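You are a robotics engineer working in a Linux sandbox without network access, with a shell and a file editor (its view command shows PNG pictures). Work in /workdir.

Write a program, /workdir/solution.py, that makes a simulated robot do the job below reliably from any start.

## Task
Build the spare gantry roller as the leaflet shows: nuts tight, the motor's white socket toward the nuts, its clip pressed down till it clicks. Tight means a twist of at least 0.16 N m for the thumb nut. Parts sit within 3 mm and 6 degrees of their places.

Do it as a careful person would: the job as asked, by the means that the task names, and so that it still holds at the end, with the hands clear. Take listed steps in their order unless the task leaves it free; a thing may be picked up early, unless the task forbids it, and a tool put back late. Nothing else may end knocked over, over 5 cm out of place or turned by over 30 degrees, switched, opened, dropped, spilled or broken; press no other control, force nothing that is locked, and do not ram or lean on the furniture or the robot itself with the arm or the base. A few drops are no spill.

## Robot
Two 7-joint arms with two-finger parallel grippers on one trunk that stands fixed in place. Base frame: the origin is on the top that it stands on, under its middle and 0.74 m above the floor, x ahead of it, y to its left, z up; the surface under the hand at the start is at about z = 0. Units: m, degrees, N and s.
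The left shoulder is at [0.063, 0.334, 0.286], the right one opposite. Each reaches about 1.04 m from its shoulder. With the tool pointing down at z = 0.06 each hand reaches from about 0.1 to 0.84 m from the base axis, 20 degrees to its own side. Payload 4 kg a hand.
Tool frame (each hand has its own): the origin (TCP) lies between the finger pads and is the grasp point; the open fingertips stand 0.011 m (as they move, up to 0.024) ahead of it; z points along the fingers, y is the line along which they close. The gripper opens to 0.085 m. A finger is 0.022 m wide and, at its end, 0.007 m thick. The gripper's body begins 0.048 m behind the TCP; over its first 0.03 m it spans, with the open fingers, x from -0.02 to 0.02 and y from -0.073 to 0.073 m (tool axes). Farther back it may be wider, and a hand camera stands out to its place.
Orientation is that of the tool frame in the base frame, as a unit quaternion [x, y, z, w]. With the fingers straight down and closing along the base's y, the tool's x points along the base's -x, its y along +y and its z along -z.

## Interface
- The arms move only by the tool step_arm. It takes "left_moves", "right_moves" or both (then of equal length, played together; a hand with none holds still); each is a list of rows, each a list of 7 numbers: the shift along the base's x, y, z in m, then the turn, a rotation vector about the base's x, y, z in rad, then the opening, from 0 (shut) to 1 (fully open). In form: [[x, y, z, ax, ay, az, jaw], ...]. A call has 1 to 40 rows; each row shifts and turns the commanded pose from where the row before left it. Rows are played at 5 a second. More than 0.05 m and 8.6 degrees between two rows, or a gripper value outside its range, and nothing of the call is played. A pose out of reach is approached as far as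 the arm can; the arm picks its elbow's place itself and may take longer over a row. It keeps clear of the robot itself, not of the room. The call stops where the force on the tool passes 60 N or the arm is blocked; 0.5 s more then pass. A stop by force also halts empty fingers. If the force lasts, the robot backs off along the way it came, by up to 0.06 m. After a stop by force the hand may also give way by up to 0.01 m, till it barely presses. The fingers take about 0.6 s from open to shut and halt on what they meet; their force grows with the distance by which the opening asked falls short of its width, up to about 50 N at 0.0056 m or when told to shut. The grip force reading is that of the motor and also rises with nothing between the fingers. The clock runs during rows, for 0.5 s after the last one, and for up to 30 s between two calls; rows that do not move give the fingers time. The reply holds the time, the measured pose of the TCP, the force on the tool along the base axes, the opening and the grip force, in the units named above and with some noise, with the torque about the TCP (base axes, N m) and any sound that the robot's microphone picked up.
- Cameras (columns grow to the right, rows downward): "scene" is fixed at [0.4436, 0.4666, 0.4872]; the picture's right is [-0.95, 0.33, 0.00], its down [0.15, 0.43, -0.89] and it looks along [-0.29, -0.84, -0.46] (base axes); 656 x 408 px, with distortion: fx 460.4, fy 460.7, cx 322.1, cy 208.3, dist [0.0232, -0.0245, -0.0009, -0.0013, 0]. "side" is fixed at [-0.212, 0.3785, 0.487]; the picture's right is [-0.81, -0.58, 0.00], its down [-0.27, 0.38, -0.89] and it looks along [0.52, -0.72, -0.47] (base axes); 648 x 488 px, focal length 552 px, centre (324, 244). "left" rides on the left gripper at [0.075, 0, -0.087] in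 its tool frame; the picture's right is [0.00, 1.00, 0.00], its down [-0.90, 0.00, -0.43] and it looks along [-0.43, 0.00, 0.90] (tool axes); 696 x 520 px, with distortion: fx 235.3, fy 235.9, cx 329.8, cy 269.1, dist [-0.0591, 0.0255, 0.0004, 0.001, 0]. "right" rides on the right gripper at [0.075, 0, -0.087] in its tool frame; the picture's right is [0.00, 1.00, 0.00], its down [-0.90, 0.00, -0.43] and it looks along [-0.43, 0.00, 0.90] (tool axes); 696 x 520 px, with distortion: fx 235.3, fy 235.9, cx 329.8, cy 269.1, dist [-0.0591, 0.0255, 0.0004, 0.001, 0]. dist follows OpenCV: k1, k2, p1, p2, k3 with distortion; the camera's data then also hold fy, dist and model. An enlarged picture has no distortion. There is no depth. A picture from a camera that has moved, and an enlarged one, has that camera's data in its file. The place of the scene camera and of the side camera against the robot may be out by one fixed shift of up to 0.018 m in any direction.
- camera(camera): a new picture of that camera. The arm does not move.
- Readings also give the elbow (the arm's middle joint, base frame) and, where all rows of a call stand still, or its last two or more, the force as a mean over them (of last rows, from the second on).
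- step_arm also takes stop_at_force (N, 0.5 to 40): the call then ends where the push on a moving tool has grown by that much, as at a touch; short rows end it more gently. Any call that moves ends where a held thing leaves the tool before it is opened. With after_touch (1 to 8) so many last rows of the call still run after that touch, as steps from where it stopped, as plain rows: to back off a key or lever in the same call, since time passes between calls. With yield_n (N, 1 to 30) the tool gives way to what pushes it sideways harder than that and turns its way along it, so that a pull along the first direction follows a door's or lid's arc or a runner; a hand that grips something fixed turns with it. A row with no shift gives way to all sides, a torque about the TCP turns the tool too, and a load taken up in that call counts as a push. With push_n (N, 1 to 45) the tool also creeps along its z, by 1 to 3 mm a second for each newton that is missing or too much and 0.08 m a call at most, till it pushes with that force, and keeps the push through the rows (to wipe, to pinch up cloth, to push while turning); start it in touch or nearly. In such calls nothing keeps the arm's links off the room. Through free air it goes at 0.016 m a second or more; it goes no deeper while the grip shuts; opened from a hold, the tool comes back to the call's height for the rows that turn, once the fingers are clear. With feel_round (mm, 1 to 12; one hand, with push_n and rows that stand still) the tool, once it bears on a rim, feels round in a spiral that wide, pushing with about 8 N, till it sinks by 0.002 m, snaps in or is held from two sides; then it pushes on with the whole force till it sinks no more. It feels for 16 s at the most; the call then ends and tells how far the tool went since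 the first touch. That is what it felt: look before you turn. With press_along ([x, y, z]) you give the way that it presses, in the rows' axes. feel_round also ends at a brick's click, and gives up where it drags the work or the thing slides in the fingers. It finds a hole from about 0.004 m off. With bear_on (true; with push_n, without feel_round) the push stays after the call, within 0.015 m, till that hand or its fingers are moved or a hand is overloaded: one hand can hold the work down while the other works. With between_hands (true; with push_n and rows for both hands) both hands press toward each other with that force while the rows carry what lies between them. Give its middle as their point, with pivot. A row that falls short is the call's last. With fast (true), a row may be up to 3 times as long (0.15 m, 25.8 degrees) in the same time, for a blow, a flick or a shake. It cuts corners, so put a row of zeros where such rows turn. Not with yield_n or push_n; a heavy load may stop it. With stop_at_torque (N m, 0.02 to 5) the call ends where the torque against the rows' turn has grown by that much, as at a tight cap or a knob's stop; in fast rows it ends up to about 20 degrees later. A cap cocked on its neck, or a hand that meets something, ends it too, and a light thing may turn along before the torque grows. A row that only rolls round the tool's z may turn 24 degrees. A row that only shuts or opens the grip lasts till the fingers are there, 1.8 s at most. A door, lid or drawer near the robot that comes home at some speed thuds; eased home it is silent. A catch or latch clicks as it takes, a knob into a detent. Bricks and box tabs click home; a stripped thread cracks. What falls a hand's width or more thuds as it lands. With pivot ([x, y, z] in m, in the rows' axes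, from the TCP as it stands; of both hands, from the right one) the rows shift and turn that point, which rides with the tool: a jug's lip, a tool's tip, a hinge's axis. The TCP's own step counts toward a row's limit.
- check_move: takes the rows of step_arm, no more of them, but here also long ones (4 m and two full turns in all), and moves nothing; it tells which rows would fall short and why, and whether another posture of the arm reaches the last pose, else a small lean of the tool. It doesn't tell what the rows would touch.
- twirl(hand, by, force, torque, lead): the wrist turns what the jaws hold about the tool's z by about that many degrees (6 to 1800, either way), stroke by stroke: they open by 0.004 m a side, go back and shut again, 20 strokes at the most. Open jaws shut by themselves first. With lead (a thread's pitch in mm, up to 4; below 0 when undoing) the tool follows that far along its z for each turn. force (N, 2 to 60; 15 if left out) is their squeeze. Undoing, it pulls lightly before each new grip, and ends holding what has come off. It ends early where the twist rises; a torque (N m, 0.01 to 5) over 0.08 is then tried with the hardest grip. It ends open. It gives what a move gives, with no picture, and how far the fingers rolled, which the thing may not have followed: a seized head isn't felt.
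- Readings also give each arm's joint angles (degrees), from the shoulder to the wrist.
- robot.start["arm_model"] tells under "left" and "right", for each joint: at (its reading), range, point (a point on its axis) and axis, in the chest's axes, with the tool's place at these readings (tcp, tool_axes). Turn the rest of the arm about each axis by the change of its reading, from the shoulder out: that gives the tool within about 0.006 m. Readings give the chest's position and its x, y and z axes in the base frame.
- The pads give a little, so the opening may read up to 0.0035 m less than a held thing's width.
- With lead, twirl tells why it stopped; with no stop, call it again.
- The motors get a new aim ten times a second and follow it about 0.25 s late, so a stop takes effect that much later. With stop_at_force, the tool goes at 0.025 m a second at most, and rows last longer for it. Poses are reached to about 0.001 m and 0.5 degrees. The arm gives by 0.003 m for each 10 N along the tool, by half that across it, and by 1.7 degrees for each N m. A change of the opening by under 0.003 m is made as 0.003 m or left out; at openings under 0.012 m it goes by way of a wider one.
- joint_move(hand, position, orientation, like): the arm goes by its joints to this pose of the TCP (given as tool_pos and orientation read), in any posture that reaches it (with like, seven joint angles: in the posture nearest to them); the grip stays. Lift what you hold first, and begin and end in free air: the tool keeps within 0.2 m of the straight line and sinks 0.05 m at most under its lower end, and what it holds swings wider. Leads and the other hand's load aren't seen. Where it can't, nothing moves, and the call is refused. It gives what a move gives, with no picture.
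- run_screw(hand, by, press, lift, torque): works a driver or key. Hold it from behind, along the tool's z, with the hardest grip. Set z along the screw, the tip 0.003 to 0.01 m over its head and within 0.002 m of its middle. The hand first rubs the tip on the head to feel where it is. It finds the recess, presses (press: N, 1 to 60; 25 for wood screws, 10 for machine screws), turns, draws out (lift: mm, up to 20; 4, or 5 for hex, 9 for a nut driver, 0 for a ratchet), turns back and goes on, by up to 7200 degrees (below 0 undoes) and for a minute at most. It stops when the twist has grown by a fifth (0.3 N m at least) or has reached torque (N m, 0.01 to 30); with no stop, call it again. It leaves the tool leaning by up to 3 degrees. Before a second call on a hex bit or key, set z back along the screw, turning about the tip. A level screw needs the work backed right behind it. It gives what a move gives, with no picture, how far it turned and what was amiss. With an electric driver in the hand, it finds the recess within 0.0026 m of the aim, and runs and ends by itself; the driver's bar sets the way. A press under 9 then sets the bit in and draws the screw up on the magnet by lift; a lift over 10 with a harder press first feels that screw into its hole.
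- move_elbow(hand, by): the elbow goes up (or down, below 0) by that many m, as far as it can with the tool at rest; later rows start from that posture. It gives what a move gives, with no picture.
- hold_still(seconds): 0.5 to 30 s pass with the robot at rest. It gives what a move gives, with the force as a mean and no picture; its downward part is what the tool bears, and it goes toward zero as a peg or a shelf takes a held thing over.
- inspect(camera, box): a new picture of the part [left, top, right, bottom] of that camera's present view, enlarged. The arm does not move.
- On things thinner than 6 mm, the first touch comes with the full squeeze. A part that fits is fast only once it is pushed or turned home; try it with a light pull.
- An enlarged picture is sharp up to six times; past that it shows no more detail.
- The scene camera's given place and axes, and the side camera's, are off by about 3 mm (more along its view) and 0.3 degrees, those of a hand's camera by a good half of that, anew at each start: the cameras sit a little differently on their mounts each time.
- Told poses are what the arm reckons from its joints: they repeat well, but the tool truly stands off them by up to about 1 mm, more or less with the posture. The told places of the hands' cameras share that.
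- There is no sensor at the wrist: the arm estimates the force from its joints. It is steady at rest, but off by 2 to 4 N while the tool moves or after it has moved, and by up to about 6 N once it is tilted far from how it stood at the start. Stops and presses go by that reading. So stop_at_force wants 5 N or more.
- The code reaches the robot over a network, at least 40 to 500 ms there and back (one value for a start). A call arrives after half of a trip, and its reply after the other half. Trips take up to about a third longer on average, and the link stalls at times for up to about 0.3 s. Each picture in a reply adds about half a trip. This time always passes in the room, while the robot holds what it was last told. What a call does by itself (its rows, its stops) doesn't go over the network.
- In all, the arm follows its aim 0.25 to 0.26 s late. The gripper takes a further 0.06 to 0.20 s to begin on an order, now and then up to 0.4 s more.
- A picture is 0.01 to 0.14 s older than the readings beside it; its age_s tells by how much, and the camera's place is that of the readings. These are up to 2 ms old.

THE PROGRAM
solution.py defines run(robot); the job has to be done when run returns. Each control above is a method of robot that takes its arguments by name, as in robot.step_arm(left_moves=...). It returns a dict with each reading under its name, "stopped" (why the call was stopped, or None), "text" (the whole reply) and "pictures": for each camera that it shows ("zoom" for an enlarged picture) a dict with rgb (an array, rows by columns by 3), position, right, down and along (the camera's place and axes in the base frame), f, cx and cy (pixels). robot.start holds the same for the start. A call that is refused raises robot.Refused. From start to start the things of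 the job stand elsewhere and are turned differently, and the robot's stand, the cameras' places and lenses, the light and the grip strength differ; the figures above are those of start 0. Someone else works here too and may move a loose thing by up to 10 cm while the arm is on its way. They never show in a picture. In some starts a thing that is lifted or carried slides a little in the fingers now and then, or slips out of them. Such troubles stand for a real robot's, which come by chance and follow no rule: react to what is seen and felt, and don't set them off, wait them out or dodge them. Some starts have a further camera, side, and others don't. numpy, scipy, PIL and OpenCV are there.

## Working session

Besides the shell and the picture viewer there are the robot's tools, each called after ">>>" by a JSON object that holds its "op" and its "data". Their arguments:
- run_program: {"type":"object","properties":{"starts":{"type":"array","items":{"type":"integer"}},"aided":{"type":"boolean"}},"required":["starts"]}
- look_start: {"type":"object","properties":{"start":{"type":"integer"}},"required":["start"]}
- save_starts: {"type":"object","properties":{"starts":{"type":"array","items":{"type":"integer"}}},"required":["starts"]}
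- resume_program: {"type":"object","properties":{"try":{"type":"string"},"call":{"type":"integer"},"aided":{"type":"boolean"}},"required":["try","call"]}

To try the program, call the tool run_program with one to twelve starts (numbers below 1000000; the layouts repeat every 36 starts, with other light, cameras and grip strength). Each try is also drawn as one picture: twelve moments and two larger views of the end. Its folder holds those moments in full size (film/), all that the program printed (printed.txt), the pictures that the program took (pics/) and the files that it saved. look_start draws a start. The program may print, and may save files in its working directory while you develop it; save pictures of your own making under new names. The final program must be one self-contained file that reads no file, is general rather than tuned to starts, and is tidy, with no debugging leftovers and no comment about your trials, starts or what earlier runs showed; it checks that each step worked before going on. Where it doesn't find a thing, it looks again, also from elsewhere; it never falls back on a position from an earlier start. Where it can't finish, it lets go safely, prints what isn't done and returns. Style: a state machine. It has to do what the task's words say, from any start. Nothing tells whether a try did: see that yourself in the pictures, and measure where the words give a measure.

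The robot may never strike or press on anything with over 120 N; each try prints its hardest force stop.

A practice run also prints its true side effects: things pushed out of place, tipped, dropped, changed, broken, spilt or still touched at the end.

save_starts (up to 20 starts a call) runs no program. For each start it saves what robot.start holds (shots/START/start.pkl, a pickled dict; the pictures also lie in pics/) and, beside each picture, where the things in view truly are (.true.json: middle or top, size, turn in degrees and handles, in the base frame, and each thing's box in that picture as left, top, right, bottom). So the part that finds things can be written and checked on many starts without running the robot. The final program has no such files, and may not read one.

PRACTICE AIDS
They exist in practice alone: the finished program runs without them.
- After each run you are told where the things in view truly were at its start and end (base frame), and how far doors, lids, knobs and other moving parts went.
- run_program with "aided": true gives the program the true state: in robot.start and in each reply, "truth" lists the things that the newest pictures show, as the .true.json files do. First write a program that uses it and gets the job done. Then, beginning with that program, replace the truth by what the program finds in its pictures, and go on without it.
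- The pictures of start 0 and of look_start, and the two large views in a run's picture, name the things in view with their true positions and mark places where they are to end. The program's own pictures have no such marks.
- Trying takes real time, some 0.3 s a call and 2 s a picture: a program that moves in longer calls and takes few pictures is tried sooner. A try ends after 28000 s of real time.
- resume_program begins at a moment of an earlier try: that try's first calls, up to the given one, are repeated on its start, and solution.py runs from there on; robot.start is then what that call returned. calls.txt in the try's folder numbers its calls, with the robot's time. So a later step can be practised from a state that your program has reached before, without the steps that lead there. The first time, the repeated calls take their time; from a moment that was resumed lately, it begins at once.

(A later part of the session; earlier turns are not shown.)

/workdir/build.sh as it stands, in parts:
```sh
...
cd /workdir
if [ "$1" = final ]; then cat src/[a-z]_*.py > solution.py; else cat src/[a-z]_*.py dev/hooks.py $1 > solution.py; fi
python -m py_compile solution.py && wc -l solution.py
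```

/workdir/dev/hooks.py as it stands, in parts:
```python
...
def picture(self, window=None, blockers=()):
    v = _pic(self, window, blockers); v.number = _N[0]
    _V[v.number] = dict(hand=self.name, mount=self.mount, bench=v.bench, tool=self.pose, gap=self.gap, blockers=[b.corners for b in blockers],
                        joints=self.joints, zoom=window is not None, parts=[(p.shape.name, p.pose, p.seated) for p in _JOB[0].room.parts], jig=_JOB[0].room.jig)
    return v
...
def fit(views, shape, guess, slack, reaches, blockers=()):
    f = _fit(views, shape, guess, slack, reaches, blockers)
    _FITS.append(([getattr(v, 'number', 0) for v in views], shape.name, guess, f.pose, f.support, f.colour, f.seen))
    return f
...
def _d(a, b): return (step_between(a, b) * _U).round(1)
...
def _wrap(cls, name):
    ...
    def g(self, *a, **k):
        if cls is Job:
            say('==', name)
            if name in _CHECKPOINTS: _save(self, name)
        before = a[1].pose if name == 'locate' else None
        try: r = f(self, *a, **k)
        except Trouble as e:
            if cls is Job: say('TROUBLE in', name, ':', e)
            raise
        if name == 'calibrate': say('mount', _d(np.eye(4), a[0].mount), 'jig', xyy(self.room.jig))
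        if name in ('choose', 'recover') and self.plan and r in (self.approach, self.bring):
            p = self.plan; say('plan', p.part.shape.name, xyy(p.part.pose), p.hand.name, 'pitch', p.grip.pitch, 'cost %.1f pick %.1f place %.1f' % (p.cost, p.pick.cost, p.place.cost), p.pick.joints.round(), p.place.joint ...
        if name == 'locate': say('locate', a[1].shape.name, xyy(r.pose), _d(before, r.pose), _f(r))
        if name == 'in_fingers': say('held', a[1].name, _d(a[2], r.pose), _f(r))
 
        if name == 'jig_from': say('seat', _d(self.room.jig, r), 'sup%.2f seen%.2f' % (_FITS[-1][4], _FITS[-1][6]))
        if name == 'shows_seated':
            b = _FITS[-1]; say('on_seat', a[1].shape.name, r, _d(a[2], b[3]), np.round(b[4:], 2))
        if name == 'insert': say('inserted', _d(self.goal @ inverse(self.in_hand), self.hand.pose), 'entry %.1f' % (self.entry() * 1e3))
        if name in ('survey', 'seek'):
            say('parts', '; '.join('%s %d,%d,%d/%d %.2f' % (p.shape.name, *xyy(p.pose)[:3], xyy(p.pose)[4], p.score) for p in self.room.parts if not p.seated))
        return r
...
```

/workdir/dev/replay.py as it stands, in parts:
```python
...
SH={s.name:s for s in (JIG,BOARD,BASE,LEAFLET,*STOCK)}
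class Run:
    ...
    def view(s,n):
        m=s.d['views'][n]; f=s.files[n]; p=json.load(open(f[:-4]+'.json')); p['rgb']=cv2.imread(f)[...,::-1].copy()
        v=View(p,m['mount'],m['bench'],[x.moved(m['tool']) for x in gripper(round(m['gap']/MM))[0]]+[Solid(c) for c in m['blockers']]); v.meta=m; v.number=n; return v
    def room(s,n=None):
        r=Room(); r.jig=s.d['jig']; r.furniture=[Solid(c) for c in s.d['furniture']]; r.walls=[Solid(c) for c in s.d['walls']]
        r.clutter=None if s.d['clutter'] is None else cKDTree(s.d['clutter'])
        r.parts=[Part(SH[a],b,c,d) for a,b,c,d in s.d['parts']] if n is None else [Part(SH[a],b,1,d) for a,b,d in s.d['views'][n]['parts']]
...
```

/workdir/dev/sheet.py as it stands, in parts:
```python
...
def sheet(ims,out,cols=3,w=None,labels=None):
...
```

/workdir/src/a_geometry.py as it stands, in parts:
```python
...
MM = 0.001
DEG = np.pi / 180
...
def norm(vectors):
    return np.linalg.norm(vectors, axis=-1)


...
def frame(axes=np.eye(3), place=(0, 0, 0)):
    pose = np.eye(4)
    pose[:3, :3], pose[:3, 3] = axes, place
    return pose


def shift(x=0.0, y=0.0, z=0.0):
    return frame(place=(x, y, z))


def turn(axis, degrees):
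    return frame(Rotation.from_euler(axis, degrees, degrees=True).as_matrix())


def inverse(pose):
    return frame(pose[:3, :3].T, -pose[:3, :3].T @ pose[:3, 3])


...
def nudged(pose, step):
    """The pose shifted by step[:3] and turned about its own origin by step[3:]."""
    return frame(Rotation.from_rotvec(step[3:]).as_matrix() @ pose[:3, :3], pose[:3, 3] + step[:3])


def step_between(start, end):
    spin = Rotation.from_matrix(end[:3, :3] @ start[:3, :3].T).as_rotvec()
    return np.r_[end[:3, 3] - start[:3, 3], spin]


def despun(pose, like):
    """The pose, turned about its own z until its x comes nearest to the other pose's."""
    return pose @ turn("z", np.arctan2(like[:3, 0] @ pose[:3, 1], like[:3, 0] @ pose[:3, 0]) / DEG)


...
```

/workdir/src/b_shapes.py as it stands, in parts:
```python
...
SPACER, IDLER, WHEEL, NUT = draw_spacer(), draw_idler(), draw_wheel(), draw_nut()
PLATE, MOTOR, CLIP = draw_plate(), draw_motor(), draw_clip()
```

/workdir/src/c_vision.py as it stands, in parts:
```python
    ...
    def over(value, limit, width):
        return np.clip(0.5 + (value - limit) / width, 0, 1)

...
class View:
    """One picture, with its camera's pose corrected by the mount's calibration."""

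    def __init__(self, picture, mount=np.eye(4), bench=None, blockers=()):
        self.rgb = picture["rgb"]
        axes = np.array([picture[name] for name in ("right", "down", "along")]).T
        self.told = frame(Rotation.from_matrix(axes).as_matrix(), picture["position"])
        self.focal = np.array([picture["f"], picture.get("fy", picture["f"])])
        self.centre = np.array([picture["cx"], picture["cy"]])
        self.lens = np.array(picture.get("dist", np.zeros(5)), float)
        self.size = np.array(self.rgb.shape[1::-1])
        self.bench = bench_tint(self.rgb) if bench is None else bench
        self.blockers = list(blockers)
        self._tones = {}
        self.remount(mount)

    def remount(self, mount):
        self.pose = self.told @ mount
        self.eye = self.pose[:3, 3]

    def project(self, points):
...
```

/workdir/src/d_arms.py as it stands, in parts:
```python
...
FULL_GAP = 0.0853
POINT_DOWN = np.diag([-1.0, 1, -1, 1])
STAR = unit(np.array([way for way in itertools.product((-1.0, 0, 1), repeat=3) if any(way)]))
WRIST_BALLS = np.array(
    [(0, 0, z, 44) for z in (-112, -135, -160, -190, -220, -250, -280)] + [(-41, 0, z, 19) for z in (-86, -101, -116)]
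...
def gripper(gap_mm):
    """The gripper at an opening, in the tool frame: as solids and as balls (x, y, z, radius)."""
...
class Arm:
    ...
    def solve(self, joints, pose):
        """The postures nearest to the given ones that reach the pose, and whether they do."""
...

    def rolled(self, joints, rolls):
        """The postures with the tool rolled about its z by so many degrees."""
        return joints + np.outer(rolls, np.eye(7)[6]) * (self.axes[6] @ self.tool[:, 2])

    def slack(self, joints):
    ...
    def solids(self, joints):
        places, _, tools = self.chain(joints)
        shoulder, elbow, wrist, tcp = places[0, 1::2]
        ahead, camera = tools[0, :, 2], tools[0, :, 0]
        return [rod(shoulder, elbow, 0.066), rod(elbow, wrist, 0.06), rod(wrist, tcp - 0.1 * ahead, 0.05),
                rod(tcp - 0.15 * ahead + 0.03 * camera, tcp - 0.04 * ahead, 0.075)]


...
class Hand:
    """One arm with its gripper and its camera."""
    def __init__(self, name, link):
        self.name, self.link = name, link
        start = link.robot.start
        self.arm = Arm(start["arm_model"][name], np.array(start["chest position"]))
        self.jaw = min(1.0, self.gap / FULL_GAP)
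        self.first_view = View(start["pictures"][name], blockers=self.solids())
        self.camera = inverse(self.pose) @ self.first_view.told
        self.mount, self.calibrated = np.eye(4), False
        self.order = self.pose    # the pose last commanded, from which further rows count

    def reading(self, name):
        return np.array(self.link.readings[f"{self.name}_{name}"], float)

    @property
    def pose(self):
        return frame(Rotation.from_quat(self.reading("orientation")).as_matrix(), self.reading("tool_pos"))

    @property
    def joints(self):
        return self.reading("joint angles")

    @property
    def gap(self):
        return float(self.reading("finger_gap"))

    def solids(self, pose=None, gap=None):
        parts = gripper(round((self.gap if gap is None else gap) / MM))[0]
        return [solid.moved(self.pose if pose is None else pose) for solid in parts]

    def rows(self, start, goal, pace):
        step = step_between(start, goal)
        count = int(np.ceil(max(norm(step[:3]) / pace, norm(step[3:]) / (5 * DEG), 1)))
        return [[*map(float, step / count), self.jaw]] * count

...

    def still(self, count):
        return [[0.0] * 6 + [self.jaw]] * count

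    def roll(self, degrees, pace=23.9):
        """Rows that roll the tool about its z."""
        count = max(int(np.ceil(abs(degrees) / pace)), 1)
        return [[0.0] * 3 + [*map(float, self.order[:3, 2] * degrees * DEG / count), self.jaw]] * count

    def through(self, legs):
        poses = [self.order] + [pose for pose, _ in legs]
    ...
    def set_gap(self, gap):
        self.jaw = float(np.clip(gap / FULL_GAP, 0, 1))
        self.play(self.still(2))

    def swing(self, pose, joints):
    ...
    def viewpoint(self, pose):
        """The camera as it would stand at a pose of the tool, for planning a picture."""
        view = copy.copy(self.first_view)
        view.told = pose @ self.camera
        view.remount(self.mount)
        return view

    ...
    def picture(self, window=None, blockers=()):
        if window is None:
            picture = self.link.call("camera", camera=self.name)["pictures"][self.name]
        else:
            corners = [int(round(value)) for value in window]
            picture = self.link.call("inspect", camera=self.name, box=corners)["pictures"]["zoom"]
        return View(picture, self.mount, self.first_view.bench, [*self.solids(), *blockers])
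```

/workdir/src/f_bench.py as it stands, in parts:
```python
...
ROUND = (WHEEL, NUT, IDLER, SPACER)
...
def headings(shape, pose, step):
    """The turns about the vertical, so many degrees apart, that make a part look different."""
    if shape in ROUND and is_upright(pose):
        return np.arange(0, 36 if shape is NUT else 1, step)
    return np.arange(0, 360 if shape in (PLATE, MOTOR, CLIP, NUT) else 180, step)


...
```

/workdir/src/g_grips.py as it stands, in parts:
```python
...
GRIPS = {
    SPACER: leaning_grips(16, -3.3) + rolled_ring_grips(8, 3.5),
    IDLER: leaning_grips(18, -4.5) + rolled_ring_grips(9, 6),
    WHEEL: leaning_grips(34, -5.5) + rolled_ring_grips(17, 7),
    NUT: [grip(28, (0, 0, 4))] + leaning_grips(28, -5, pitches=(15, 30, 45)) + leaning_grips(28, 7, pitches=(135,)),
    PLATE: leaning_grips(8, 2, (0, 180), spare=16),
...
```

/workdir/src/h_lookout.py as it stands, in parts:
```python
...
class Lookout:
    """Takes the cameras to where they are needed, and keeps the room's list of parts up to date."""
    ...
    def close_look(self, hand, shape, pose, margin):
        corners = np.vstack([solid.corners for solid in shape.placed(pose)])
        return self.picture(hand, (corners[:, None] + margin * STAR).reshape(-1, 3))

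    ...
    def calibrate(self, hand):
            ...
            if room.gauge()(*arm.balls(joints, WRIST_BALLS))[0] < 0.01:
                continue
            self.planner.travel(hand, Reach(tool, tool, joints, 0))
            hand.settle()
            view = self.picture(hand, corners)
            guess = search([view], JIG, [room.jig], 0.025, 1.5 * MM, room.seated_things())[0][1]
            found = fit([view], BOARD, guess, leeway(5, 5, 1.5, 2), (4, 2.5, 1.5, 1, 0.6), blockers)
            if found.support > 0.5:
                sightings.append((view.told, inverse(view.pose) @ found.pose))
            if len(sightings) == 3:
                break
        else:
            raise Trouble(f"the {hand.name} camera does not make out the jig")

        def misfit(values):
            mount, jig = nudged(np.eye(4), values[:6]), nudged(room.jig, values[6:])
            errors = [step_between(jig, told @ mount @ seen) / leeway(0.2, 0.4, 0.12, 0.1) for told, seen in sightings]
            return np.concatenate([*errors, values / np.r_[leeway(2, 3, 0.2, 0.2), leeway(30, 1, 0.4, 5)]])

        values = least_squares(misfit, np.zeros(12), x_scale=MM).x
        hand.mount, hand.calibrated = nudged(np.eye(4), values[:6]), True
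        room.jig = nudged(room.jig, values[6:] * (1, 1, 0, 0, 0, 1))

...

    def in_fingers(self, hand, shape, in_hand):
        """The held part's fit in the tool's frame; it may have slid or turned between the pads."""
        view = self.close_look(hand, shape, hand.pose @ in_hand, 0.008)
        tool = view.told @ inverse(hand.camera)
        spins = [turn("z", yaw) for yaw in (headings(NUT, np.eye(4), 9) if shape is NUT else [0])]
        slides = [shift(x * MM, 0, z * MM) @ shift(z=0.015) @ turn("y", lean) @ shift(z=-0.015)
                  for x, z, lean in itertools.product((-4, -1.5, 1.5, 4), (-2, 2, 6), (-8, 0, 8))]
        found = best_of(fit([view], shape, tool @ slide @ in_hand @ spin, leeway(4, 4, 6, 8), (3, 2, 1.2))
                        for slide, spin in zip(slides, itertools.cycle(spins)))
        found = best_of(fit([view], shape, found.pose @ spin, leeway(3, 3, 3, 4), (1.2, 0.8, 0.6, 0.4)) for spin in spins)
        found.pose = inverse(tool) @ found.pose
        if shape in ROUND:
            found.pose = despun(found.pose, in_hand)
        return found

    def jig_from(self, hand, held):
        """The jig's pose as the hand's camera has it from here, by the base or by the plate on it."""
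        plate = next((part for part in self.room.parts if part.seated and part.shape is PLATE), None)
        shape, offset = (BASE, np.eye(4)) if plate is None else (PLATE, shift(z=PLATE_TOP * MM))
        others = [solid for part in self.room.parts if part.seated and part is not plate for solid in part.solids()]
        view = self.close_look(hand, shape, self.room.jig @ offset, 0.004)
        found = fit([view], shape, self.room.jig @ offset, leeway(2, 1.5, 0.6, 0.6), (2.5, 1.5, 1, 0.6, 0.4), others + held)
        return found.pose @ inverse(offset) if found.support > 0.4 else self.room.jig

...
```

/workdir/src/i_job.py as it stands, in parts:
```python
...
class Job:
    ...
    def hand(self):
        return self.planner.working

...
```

```bash
cd /workdir && cp -r src src_ctx5 && python - <<'X'
import re
def sub(f,a,b,n=1):
    s=open(f).read(); assert s.count(a)>=1,(f,a); assert n!=1 or s.count(a)==1,(f,a,s.count(a)); open(f,'w').write(s.replace(a,b))
f='src/c_vision.py'
sub(f,'''    """One picture, with its camera's pose corrected by the mount's calibration."""

    def __init__(self, picture, mount=np.eye(4), bench=None, blockers=()):
        self.rgb = picture["rgb"]
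        axes = np.array([picture[name] for name in ("right", "down", "along")]).T
        self.told = frame(Rotation.from_matrix(axes).as_matrix(), picture["position"])
''','''    """One picture, with its camera and with the solids that may hide things from it."""

    def __init__(self, picture, bench=None, blockers=()):
        self.rgb = picture["rgb"]
        axes = np.array([picture[name] for name in ("right", "down", "along")]).T
        self.pose = frame(Rotation.from_matrix(axes).as_matrix(), picture["position"])
''')
sub(f,'''        self.remount(mount)

    def remount(self, mount):
        self.pose = self.told @ mount
        self.eye = self.pose[:3, 3]
''','''
    @property
    def eye(self):
        return self.pose[:3, 3]
''')
f='src/d_arms.py'
sub(f,'''POINT_DOWN = np.diag([-1.0, 1, -1, 1])
''','''POINT_DOWN = np.diag([-1.0, 1, -1, 1])
CAMERA = shift(0.075, 0, -0.087) @ turn("y", -25.46) @ turn("z", 90)    # in the tool's frame, as built
''')
sub(f,'''    def rolled(self, joints, rolls):
        """The postures with the tool rolled about its z by so many degrees."""
        return joints + np.outer(rolls, np.eye(7)[6]) * (self.axes[6] @ self.tool[:, 2])
''','''    def rolled(self, joints, pose, rolls):
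        """The postures that the arm picks by itself while the tool rolls from the pose through these angles."""
        postures = [joints[None]]
        for roll in rolls:
            postures.append(self.solve(postures[-1], pose @ turn("z", roll))[0])
        return np.vstack(postures)[1:]
''')
sub(f,'''        self.camera = inverse(self.pose) @ self.first_view.told
        self.mount, self.calibrated = np.eye(4), False
''','''        self.offset = step_between(self.first_view.pose, self.pose @ CAMERA)    # of the camera's told places
        self.camera, self.calibrated = CAMERA, False
''')
sub(f,"norm(step[3:]) / (5 * DEG)","norm(step[3:]) / (8.1 * DEG)")
sub(f,'''        view.told = pose @ self.camera
        view.remount(self.mount)
''','''        view.pose = pose @ self.camera
''')
sub(f,'''        return View(picture, self.mount, self.first_view.bench, [*self.solids(), *blockers])
''','''        view = View(picture, self.first_view.bench, [*self.solids(), *blockers])
        view.pose = nudged(view.pose, self.offset) @ inverse(CAMERA) @ self.camera
        return view
''')
sub(f,'''    def still(self, count):
        return [[0.0] * 6 + [self.jaw]] * count

    def roll(self, degrees, pace=23.9):''','''    def still(self, count):
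        return [[0.0] * 6 + [self.jaw]] * count

    def jaws(self, gap):
        """The row that brings the fingers to a gap, which later rows then keep."""
        self.jaw = float(np.clip(gap / FULL_GAP, 0, 1))
        return self.still(1)

    def roll(self, degrees, pace=23.9):''')
sub(f,'''        self.jaw = float(np.clip(gap / FULL_GAP, 0, 1))
        self.play(self.still(2))
''','''        self.play(self.jaws(gap) + self.still(1))
''')
f='src/a_geometry.py'
sub(f,'''def despun(pose, like):
    """The pose, turned about its own z until its x comes nearest to the other pose's."""
    return pose @ turn("z", np.arctan2(like[:3, 0] @ pose[:3, 1], like[:3, 0] @ pose[:3, 0]) / DEG)
''','''def spin_to(pose, like):
    """The turn about the pose's own z, in degrees, that brings its x nearest to the other pose's."""
    return np.arctan2(like[:3, 0] @ pose[:3, 1], like[:3, 0] @ pose[:3, 0]) / DEG


def despun(pose, like):
    return pose @ turn("z", spin_to(pose, like))
''')
f='src/h_lookout.py'
sub(f,'''                sightings.append((view.told, inverse(view.pose) @ found.pose))''','''                sightings.append((view.pose, inverse(view.pose) @ found.pose))''')
sub(f,'''        hand.mount, hand.calibrated = nudged(np.eye(4), values[:6]), True''','''        hand.camera, hand.calibrated = hand.camera @ nudged(np.eye(4), values[:6]), True''')
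s=open(f).read(); a=s.index('    def in_fingers'); b=s.index('    def jig_from')
s=s[:a]+'''    def in_fingers(self, hand, shape, in_hand):
        """The held part's fit in the tool's frame; it may have slid or turned between the pads."""
        view = self.close_look(hand, shape, hand.pose @ in_hand, 0.008)
        view.pose, view.blockers = hand.camera, hand.solids(np.eye(4))
        play = np.array([4 * MM, MM, 4 * MM, 1.5 * DEG, 8 * DEG, (6 if shape is NUT else 1.5) * DEG])
        spins = [turn("z", yaw) for yaw in (headings(NUT, np.eye(4), 9) if shape is NUT else [0])]
        slides = [shift(x * MM, 0, z * MM) @ shift(z=0.015) @ turn("y", lean) @ shift(z=-0.015)
                  for x, z, lean in itertools.product((-3.5, 0, 3.5), (-2, 1, 6), (-8, 0, 8))]

        def merit(found):
            change = step_between(in_hand, found.pose)
            return found.score - norm(np.r_[change[:3] / MM, change[4] / DEG]) / 100

        rough = [fit([view], shape, slide @ in_hand @ spin, play, (2.5, 1.5, 1)) for slide, spin in zip(slides, itertools.cycle(spins))]
        found = max((fit([view], shape, each.pose @ spin, play, (1.2, 0.8, 0.6, 0.4))
                     for each in sorted(rough, key=merit)[-3:] for spin in spins), key=merit)
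        if shape in ROUND:
            found.pose = despun(found.pose, in_hand)
        return found

'''+s[b:]
open(f,'w').write(s)
f='dev/hooks.py'
sub(f,"mount=self.mount,","camera=self.camera, pose=v.pose,")
sub(f,"_d(np.eye(4), a[0].mount)","_d(np.eye(4), inverse(CAMERA) @ a[0].camera)")
f='dev/replay.py'
sub(f,"v=View(p,m['mount'],m['bench'],","v=View(p,m['bench'],")
sub(f,"v.meta=m; v.number=n; return v","v.meta=m; v.number=n\n        if 'mount' in m: v.pose=v.pose@m['mount']; m['camera']=CAMERA@m['mount']\n        else: v.pose=m['pose']\n        return v")
X
grep -n "told\|remount\|\.mount" src/*.py; cat dev/t8.py; grep -n "held " runs/015_start3/log.txt | wc -l;  grep -n -B1 "held " runs/015_start3/log.txt | grep inspect | cut -d' ' -f1 | tr '\n' ' '; grep "^plan" runs/015_start3/log.txt | cut -d']' -f1,2 | cut -c1-80
```

```text
src/d_arms.py:174:        self.offset = step_between(self.first_view.pose, self.pose @ CAMERA)    # of the camera's told places
src/h_lookout.py:69:            errors = [step_between(jig, told @ mount @ seen) / leeway(0.2, 0.4, 0.12, 0.1) for told, seen in sightings]
from replay import *
# on_seat + in_fingers offline
for name in sys.argv[1:]:
    r=Run(name); L=open(r.dir+'/log.txt').read().split('\n')
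    for i,l in enumerate(L):
        if l.startswith('on_seat'):
            n=int(L[i-1].split()[0][1:]); v=r.view(n); room=r.room(n); sh=SH[l.split()[1]]
            seat=[f for f in r.d['fits'] if n in f[0]][0][2]
            part=min((p for p in room.parts if p.shape is sh and not p.seated),key=lambda p:norm(p.pose[:3,3]-seat[:3,3]))
            f=pin_down(v,sh,seat,0.003,room.small_things(part))
            print(name,n,l.split()[1:3],(step_between(seat,f.pose)*[1e3,1e3,1e3,57,57,57]).round(1),'%.2f %.2f %.2f -> %.2f'%(f.support,f.colour,f.seen,f.score))
22
44-#33 70-#45 96-#57 123-#70 149-#82 176-#95 203-#108 229-#120 256-#133 282-#145 321-#163 357-#183 387-#199 433-#229 466-#247 487-#257 522-#277 552-#293 plan idler [426.3, 203.1, 5.4, -0.2, 0.2] right pitch 0 cost 7.6 pick 0.5 place 
plan idler [79.8, 55.3, 6.2, -0.6, 0.2] right pitch 30 cost 23.3 pick 4.7 place 
plan spacer [177.3, -98.3, 4.5, 3.2, 0.2] right pitch 15 cost 15.9 pick 0.2 plac
plan spacer [428.3, 64.3, 4.8, 0.1, 0.0] right pitch 0 cost 14.2 pick 2.2 place 
plan spacer [248.8, 168.0, 4.6, -0.4, 0.3] right pitch 0 cost 13.1 pick 2.4 plac
plan wheel [221.0, 115.9, 7.8, -1.7, 0.2] right pitch 0 cost 6.0 pick 2.5 place 
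plan wheel [309.9, 231.0, 6.7, -0.7, 0.3] right pitch 0 cost 7.5 pick 1.5 place 
plan wheel [333.7, 354.7, 7.8, 0.7, 0.3] right pitch -15 cost 11.5 pick 0.1 plac
plan spacer [46.5, 132.7, 4.8, -0.0, 0.1] right pitch 0 cost 18.2 pick 2.0 place
plan spacer [463.9, 138.4, 4.7, 0.3, 0.0] right pitch 0 cost 19.1 pick 1.7 place
plan spacer [58.6, 259.2, 4.8, -1.0, 0.1] right pitch -30 cost 36.0 pick 6.5 pla
plan spacer [61.0, 260.8, 7.6, -1.0, 0.3] right pitch -45 cost 42.5 pick 7.4 pla
plan plate [375.7, -200.4, 13.8, 103.8, 9.7] right pitch 0 cost 8.1 pick 0.1 pla
plan nut [520.7, -402.2, 9.0, 6.6, 0.3] right pitch 0 cost 7.1 pick 1.4 place 1.
plan nut [266.1, -308.4, 8.3, 40.6, 0.1] left pitch 0 cost 22.1 pick 0.1 place 1
plan nut [182.0, -289.3, 8.4, -0.3, 0.1] left pitch -15 cost 29.2 pick 0.1 place
plan nut [341.1, -289.4, 9.2, 180.0, 0.0] left pitch 0 cost 4.5 pick 0.1 place 1
plan motor [249.7, -519.8, 27.6, -18.4, 0.0] right pitch 0 cost 15.8 pick 3.6 pl
plan clip [364.4, -510.6, 10.7, -154.3, 89.7] right pitch 45 cost 27.3 pick 1.0 
```

```bash
cd /workdir && cat > dev/t10.py <<'X'
from replay import *
import types
r=Run(sys.argv[1]); L=open(r.dir+'/log.txt').read().split('\n'); ims=[]; lab=[]
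class H:
    def __init__(s,v): s.camera=v.meta['camera']; s.pose=v.meta['tool']; s.gap=v.meta['gap']
    solids=Hand.solids
for i,l in enumerate(L):
    if l.startswith('plan'): pitch=float(l.split('pitch ')[1].split()[0])
    if l.startswith('held'):
        n=int(L[i-1].split()[0][1:]); v=r.view(n); sh=SH[l.split()[1]]
        if len(sys.argv)>2 and sh.name not in sys.argv[2:]: continue
        old=[f for f in r.d['fits'] if n in f[0]][-1][3]
        if 'mount' in v.meta: old=inverse(v.meta['tool'])@old
        g=min((g for g in GRIPS[sh] if g.pitch==pitch),key=lambda g:norm(step_between(inverse(g.pose),despun(old,inverse(g.pose)) if sh in ROUND else old)*[1,1,1,.03,.03,.03]))
        lk=types.SimpleNamespace(close_look=lambda *a:v); t=time.time()
        f=Lookout.in_fingers(lk,H(v),sh,inverse(g.pose))
        print(n,sh.name,pitch,(step_between(inverse(g.pose),f.pose)*[1e3,1e3,1e3,57,57,57]).round(1),'%.2f %.2f %.2f'%(f.support,f.colour,f.seen),'%.1fs'%(time.time()-t),'| old',l[5+len(sh.name):])
        ims.append(over(v,[(sh,f.pose)])); lab.append(n)
sheet(ims[-6:],'view/a.png',3,w=600,labels=lab[-6:])
X
python dev/t10.py 015
```

```text
33 idler 0.0 [ 0.8 -0.1  2.  -0.   1.  -0. ] 0.81 1.00 0.81 0.4s | old  [-0.1 -0.1  0.1  0.1  1.   0. ] sup0.80 col1.00 seen0.82
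45 idler 30.0 [-0.1 -0.1  2.4  0.6 -0.7  0.3] 0.83 0.91 0.81 0.4s | old  [-1.1 -0.1  0.6  0.5 -0.8  0.3] sup0.79 col0.91 seen0.84
57 spacer 15.0 [ 0.5 -0.1  1.8 -0.1  0.3 -0. ] 0.73 0.65 0.85 0.4s | old  [-0.5 -0.  -0.1 -0.3  0.2 -0.1] sup0.72 col0.64 seen0.88
70 spacer 0.0 [ 1.5 -0.1  1.3  0.2  0.3  0. ] 0.76 0.28 0.83 0.3s | old  [ 0.4 -0.1 -0.4  0.6  0.1  0. ] sup0.71 col0.28 seen0.88
82 spacer 0.0 [ 0.1 -0.1  1.8 -0.3  0.  -0. ] 0.77 0.12 0.83 0.4s | old  [-0.9 -0.1 -0.  -0.4 -0.1  0. ] sup0.76 col0.11 seen0.83
95 wheel 0.0 [ 0.3 -0.1  2.1  0.3 -0.6 -0. ] 0.88 1.00 0.95 0.4s | old  [-0.6 -0.1  0.2  0.2 -0.6 -0. ] sup0.86 col1.00 seen0.96
108 wheel 0.0 [ 0.4 -0.1  2.1 -0.2 -0.4  0. ] 0.87 1.00 0.96 0.4s | old  [-0.6 -0.   0.1 -0.3 -0.4  0. ] sup0.85 col1.00 seen0.97
120 wheel -15.0 [ 1.5 -0.1  1.5 -0.   0.8  0. ] 0.81 1.00 0.93 0.4s | old  [ 0.6 -0.1 -0.5 -0.   0.7  0. ] sup0.83 col1.00 seen0.94
133 spacer 0.0 [ 1.8 -0.2  1.2  0.7  0.2  0. ] 0.63 0.56 0.84 0.4s | old  [ 1.1 -0.2 -1.2  0.9  0.3  0. ] sup0.63 col0.56 seen0.88
145 spacer 0.0 [-0.1 -0.1  1.6  0.1 -0.1 -0. ] 0.69 0.53 0.83 0.4s | old  [-1.1  0.  -0.3 -0.4 -0.1  0. ] sup0.64 col0.53 seen0.85
163 spacer -45.0 [ 1.  -0.1  1.4 -0.3 -0.3  0.3] 0.71 0.93 0.86 0.3s | old  [ 0.4  0.7  0.2 -0.2  6.   0.2] sup0.54 col0.85 seen0.89
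183 plate 0.0 [-1.  -0.1  1.6  0.1  0.2  0.1] 0.80 1.00 0.86 0.4s | old  [-2.  -0.1 -0.4  0.1 -0.1  0. ] sup0.78 col1.00 seen0.86
199 nut 0.0 [ 1.4 -0.1  1.6 -0.1  0.8 -0. ] 0.85 0.99 0.97 0.5s | old  [-1.4 -0.   1.9 -0.5 -0.7  0. ] sup0.77 col0.99 seen0.96
229 nut 0.0 [-1.  -0.1  1.6  0.7  0.4  0. ] 0.79 0.90 0.96 0.5s | old  [-2.2  0.4  3.2 -0.3 -1.5  0. ] sup0.69 col0.93 seen0.98
247 nut -15.0 [-0.4 -0.1 -0.4  0.3 -0.9 -0.1] 0.74 0.99 0.96 0.5s | old  [-1.4  0.3  1.1  0.3 -1.  -0.1] sup0.69 col1.00 seen0.97
257 nut 0.0 [-0.   0.   0.4 -0.2  0.6 -0. ] 0.78 0.84 0.96 0.5s | old  [-1.2  0.4  2.  -0.4 -0.9  0. ] sup0.68 col0.85 seen0.97
277 motor 0.0 [-1.4  0.1  0.8 -0.6  0.3  0.1] 0.84 0.81 0.94 0.6s | old  [-2.5  0.2 -0.4 -0.5  0.1  0.1] sup0.64 col0.90 seen0.94
293 clip 45.0 [ 1.6  1.   8.7 -0.2  6.3 -0.3] 0.85 1.00 0.93 0.7s | old  [ 0.4  2.   7.1 -0.8  6.3 -0.9] sup0.86 col1.00 seen0.93
```

View /workdir/view/a.png

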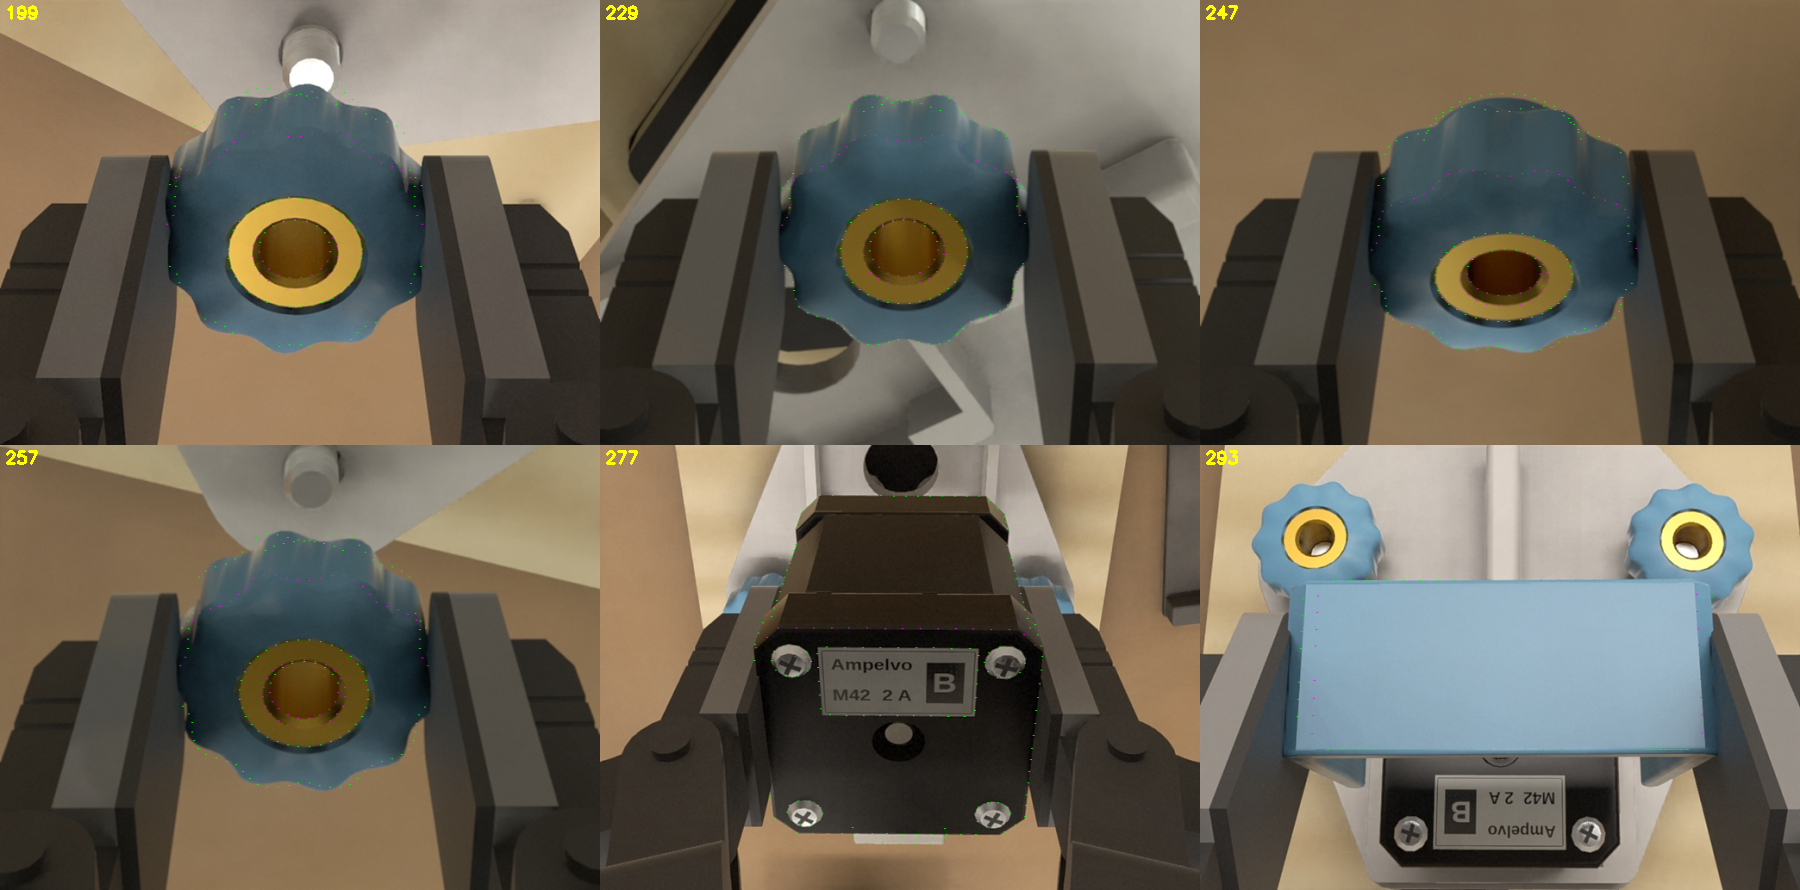

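```bash
cd /workdir && cat > dev/t11.py <<'X'
from replay import *
r=Run('015'); v=r.view(293)
v.pose=shift(z=-0.0017)@v.meta['camera']; v.blockers=gripper(49)[0]
g=[g for g in GRIPS[CLIP] if g.pitch==45][0]; ih=inverse(g.pose)
play = np.array([4 * MM, .3*MM, 4 * MM, .5 * DEG, 8 * DEG, .5 * DEG])
ims=[over(v,[(CLIP,ih)],1)]; res=[]
for x,z,lean in itertools.product((-3.5,0,3.5),(-2,1,6),(-8,0,8)):
    s=shift(x*MM,0,z*MM)@shift(z=.015)@turn('y',lean)@shift(z=-.015)@ih
    f=fit([v],CLIP,s,play,(2.5,1.5,1)); f=fit([v],CLIP,f.pose,play,(1.2,.8,.6,.4)); res.append(f)
res.sort(key=lambda f:-f.score)
for f in res[::2]: print((step_between(ih,f.pose)*[1e3,1e3,1e3,57,57,57]).round(1),'%.2f %.2f %.2f'%(f.support,f.colour,f.seen))
f=fit([v],CLIP,ih,play,(1.2,.8,.6,.4)); print('nom',(step_between(ih,f.pose)*[1e3,1e3,1e3,57,57,57]).round(1),f.support)
ims.append(over(v,[(CLIP,f.pose)],1))
sheet([cv2.resize(i,None,fx=1.4,fy=1.4) for i in ims],'view/a.png',2,w=970)
X
python dev/t11.py
```

```text
[2.  0.3 6.6 0.3 6.4 0.1] 0.78 1.00 0.89
[-0.3 -0.1  0.   0.2  0.4 -0.2] 0.77 1.00 0.77
[ 3.  -0.1  5.4 -0.3  6.8 -0.3] 0.75 1.00 0.89
[ 3.3  0.   5.   0.1  6.9 -0.1] 0.74 1.00 0.89
[2.3 0.2 6.2 0.2 6.5 0.1] 0.72 1.00 0.89
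[-0.5 -0.1  2.5 -0.3  1.6 -0.5] 0.69 1.00 0.78
[-0.5  0.1  2.5  0.5  1.6 -0. ] 0.68 1.00 0.78
[-0.6  0.1  2.5  0.5  1.6 -0. ] 0.68 1.00 0.78
[-2.8  0.2 -2.2 -0.1 -3.6 -0.3] 0.52 1.00 0.78
[-0.6 -0.1 -0.5  0.1  2.4 -0.1] 0.38 1.00 0.87
[ 5.6 -0.   3.8 -0.   9.4 -0. ] 0.25 1.00 0.85
[-1.7 -0.  -2.2 -0.1 -8.  -0. ] 0.20 0.87 0.78
[-0.4 -0.  -0.5 -0.1 -7.6  0.1] 0.14 0.75 0.79
[ 3.5  0.   3.6 -0.3 -3.3  0. ] 0.12 0.70 0.83
nom [-0.2 -0.1 -0.   0.2  0.4 -0.2] 0.7720555956341846
```

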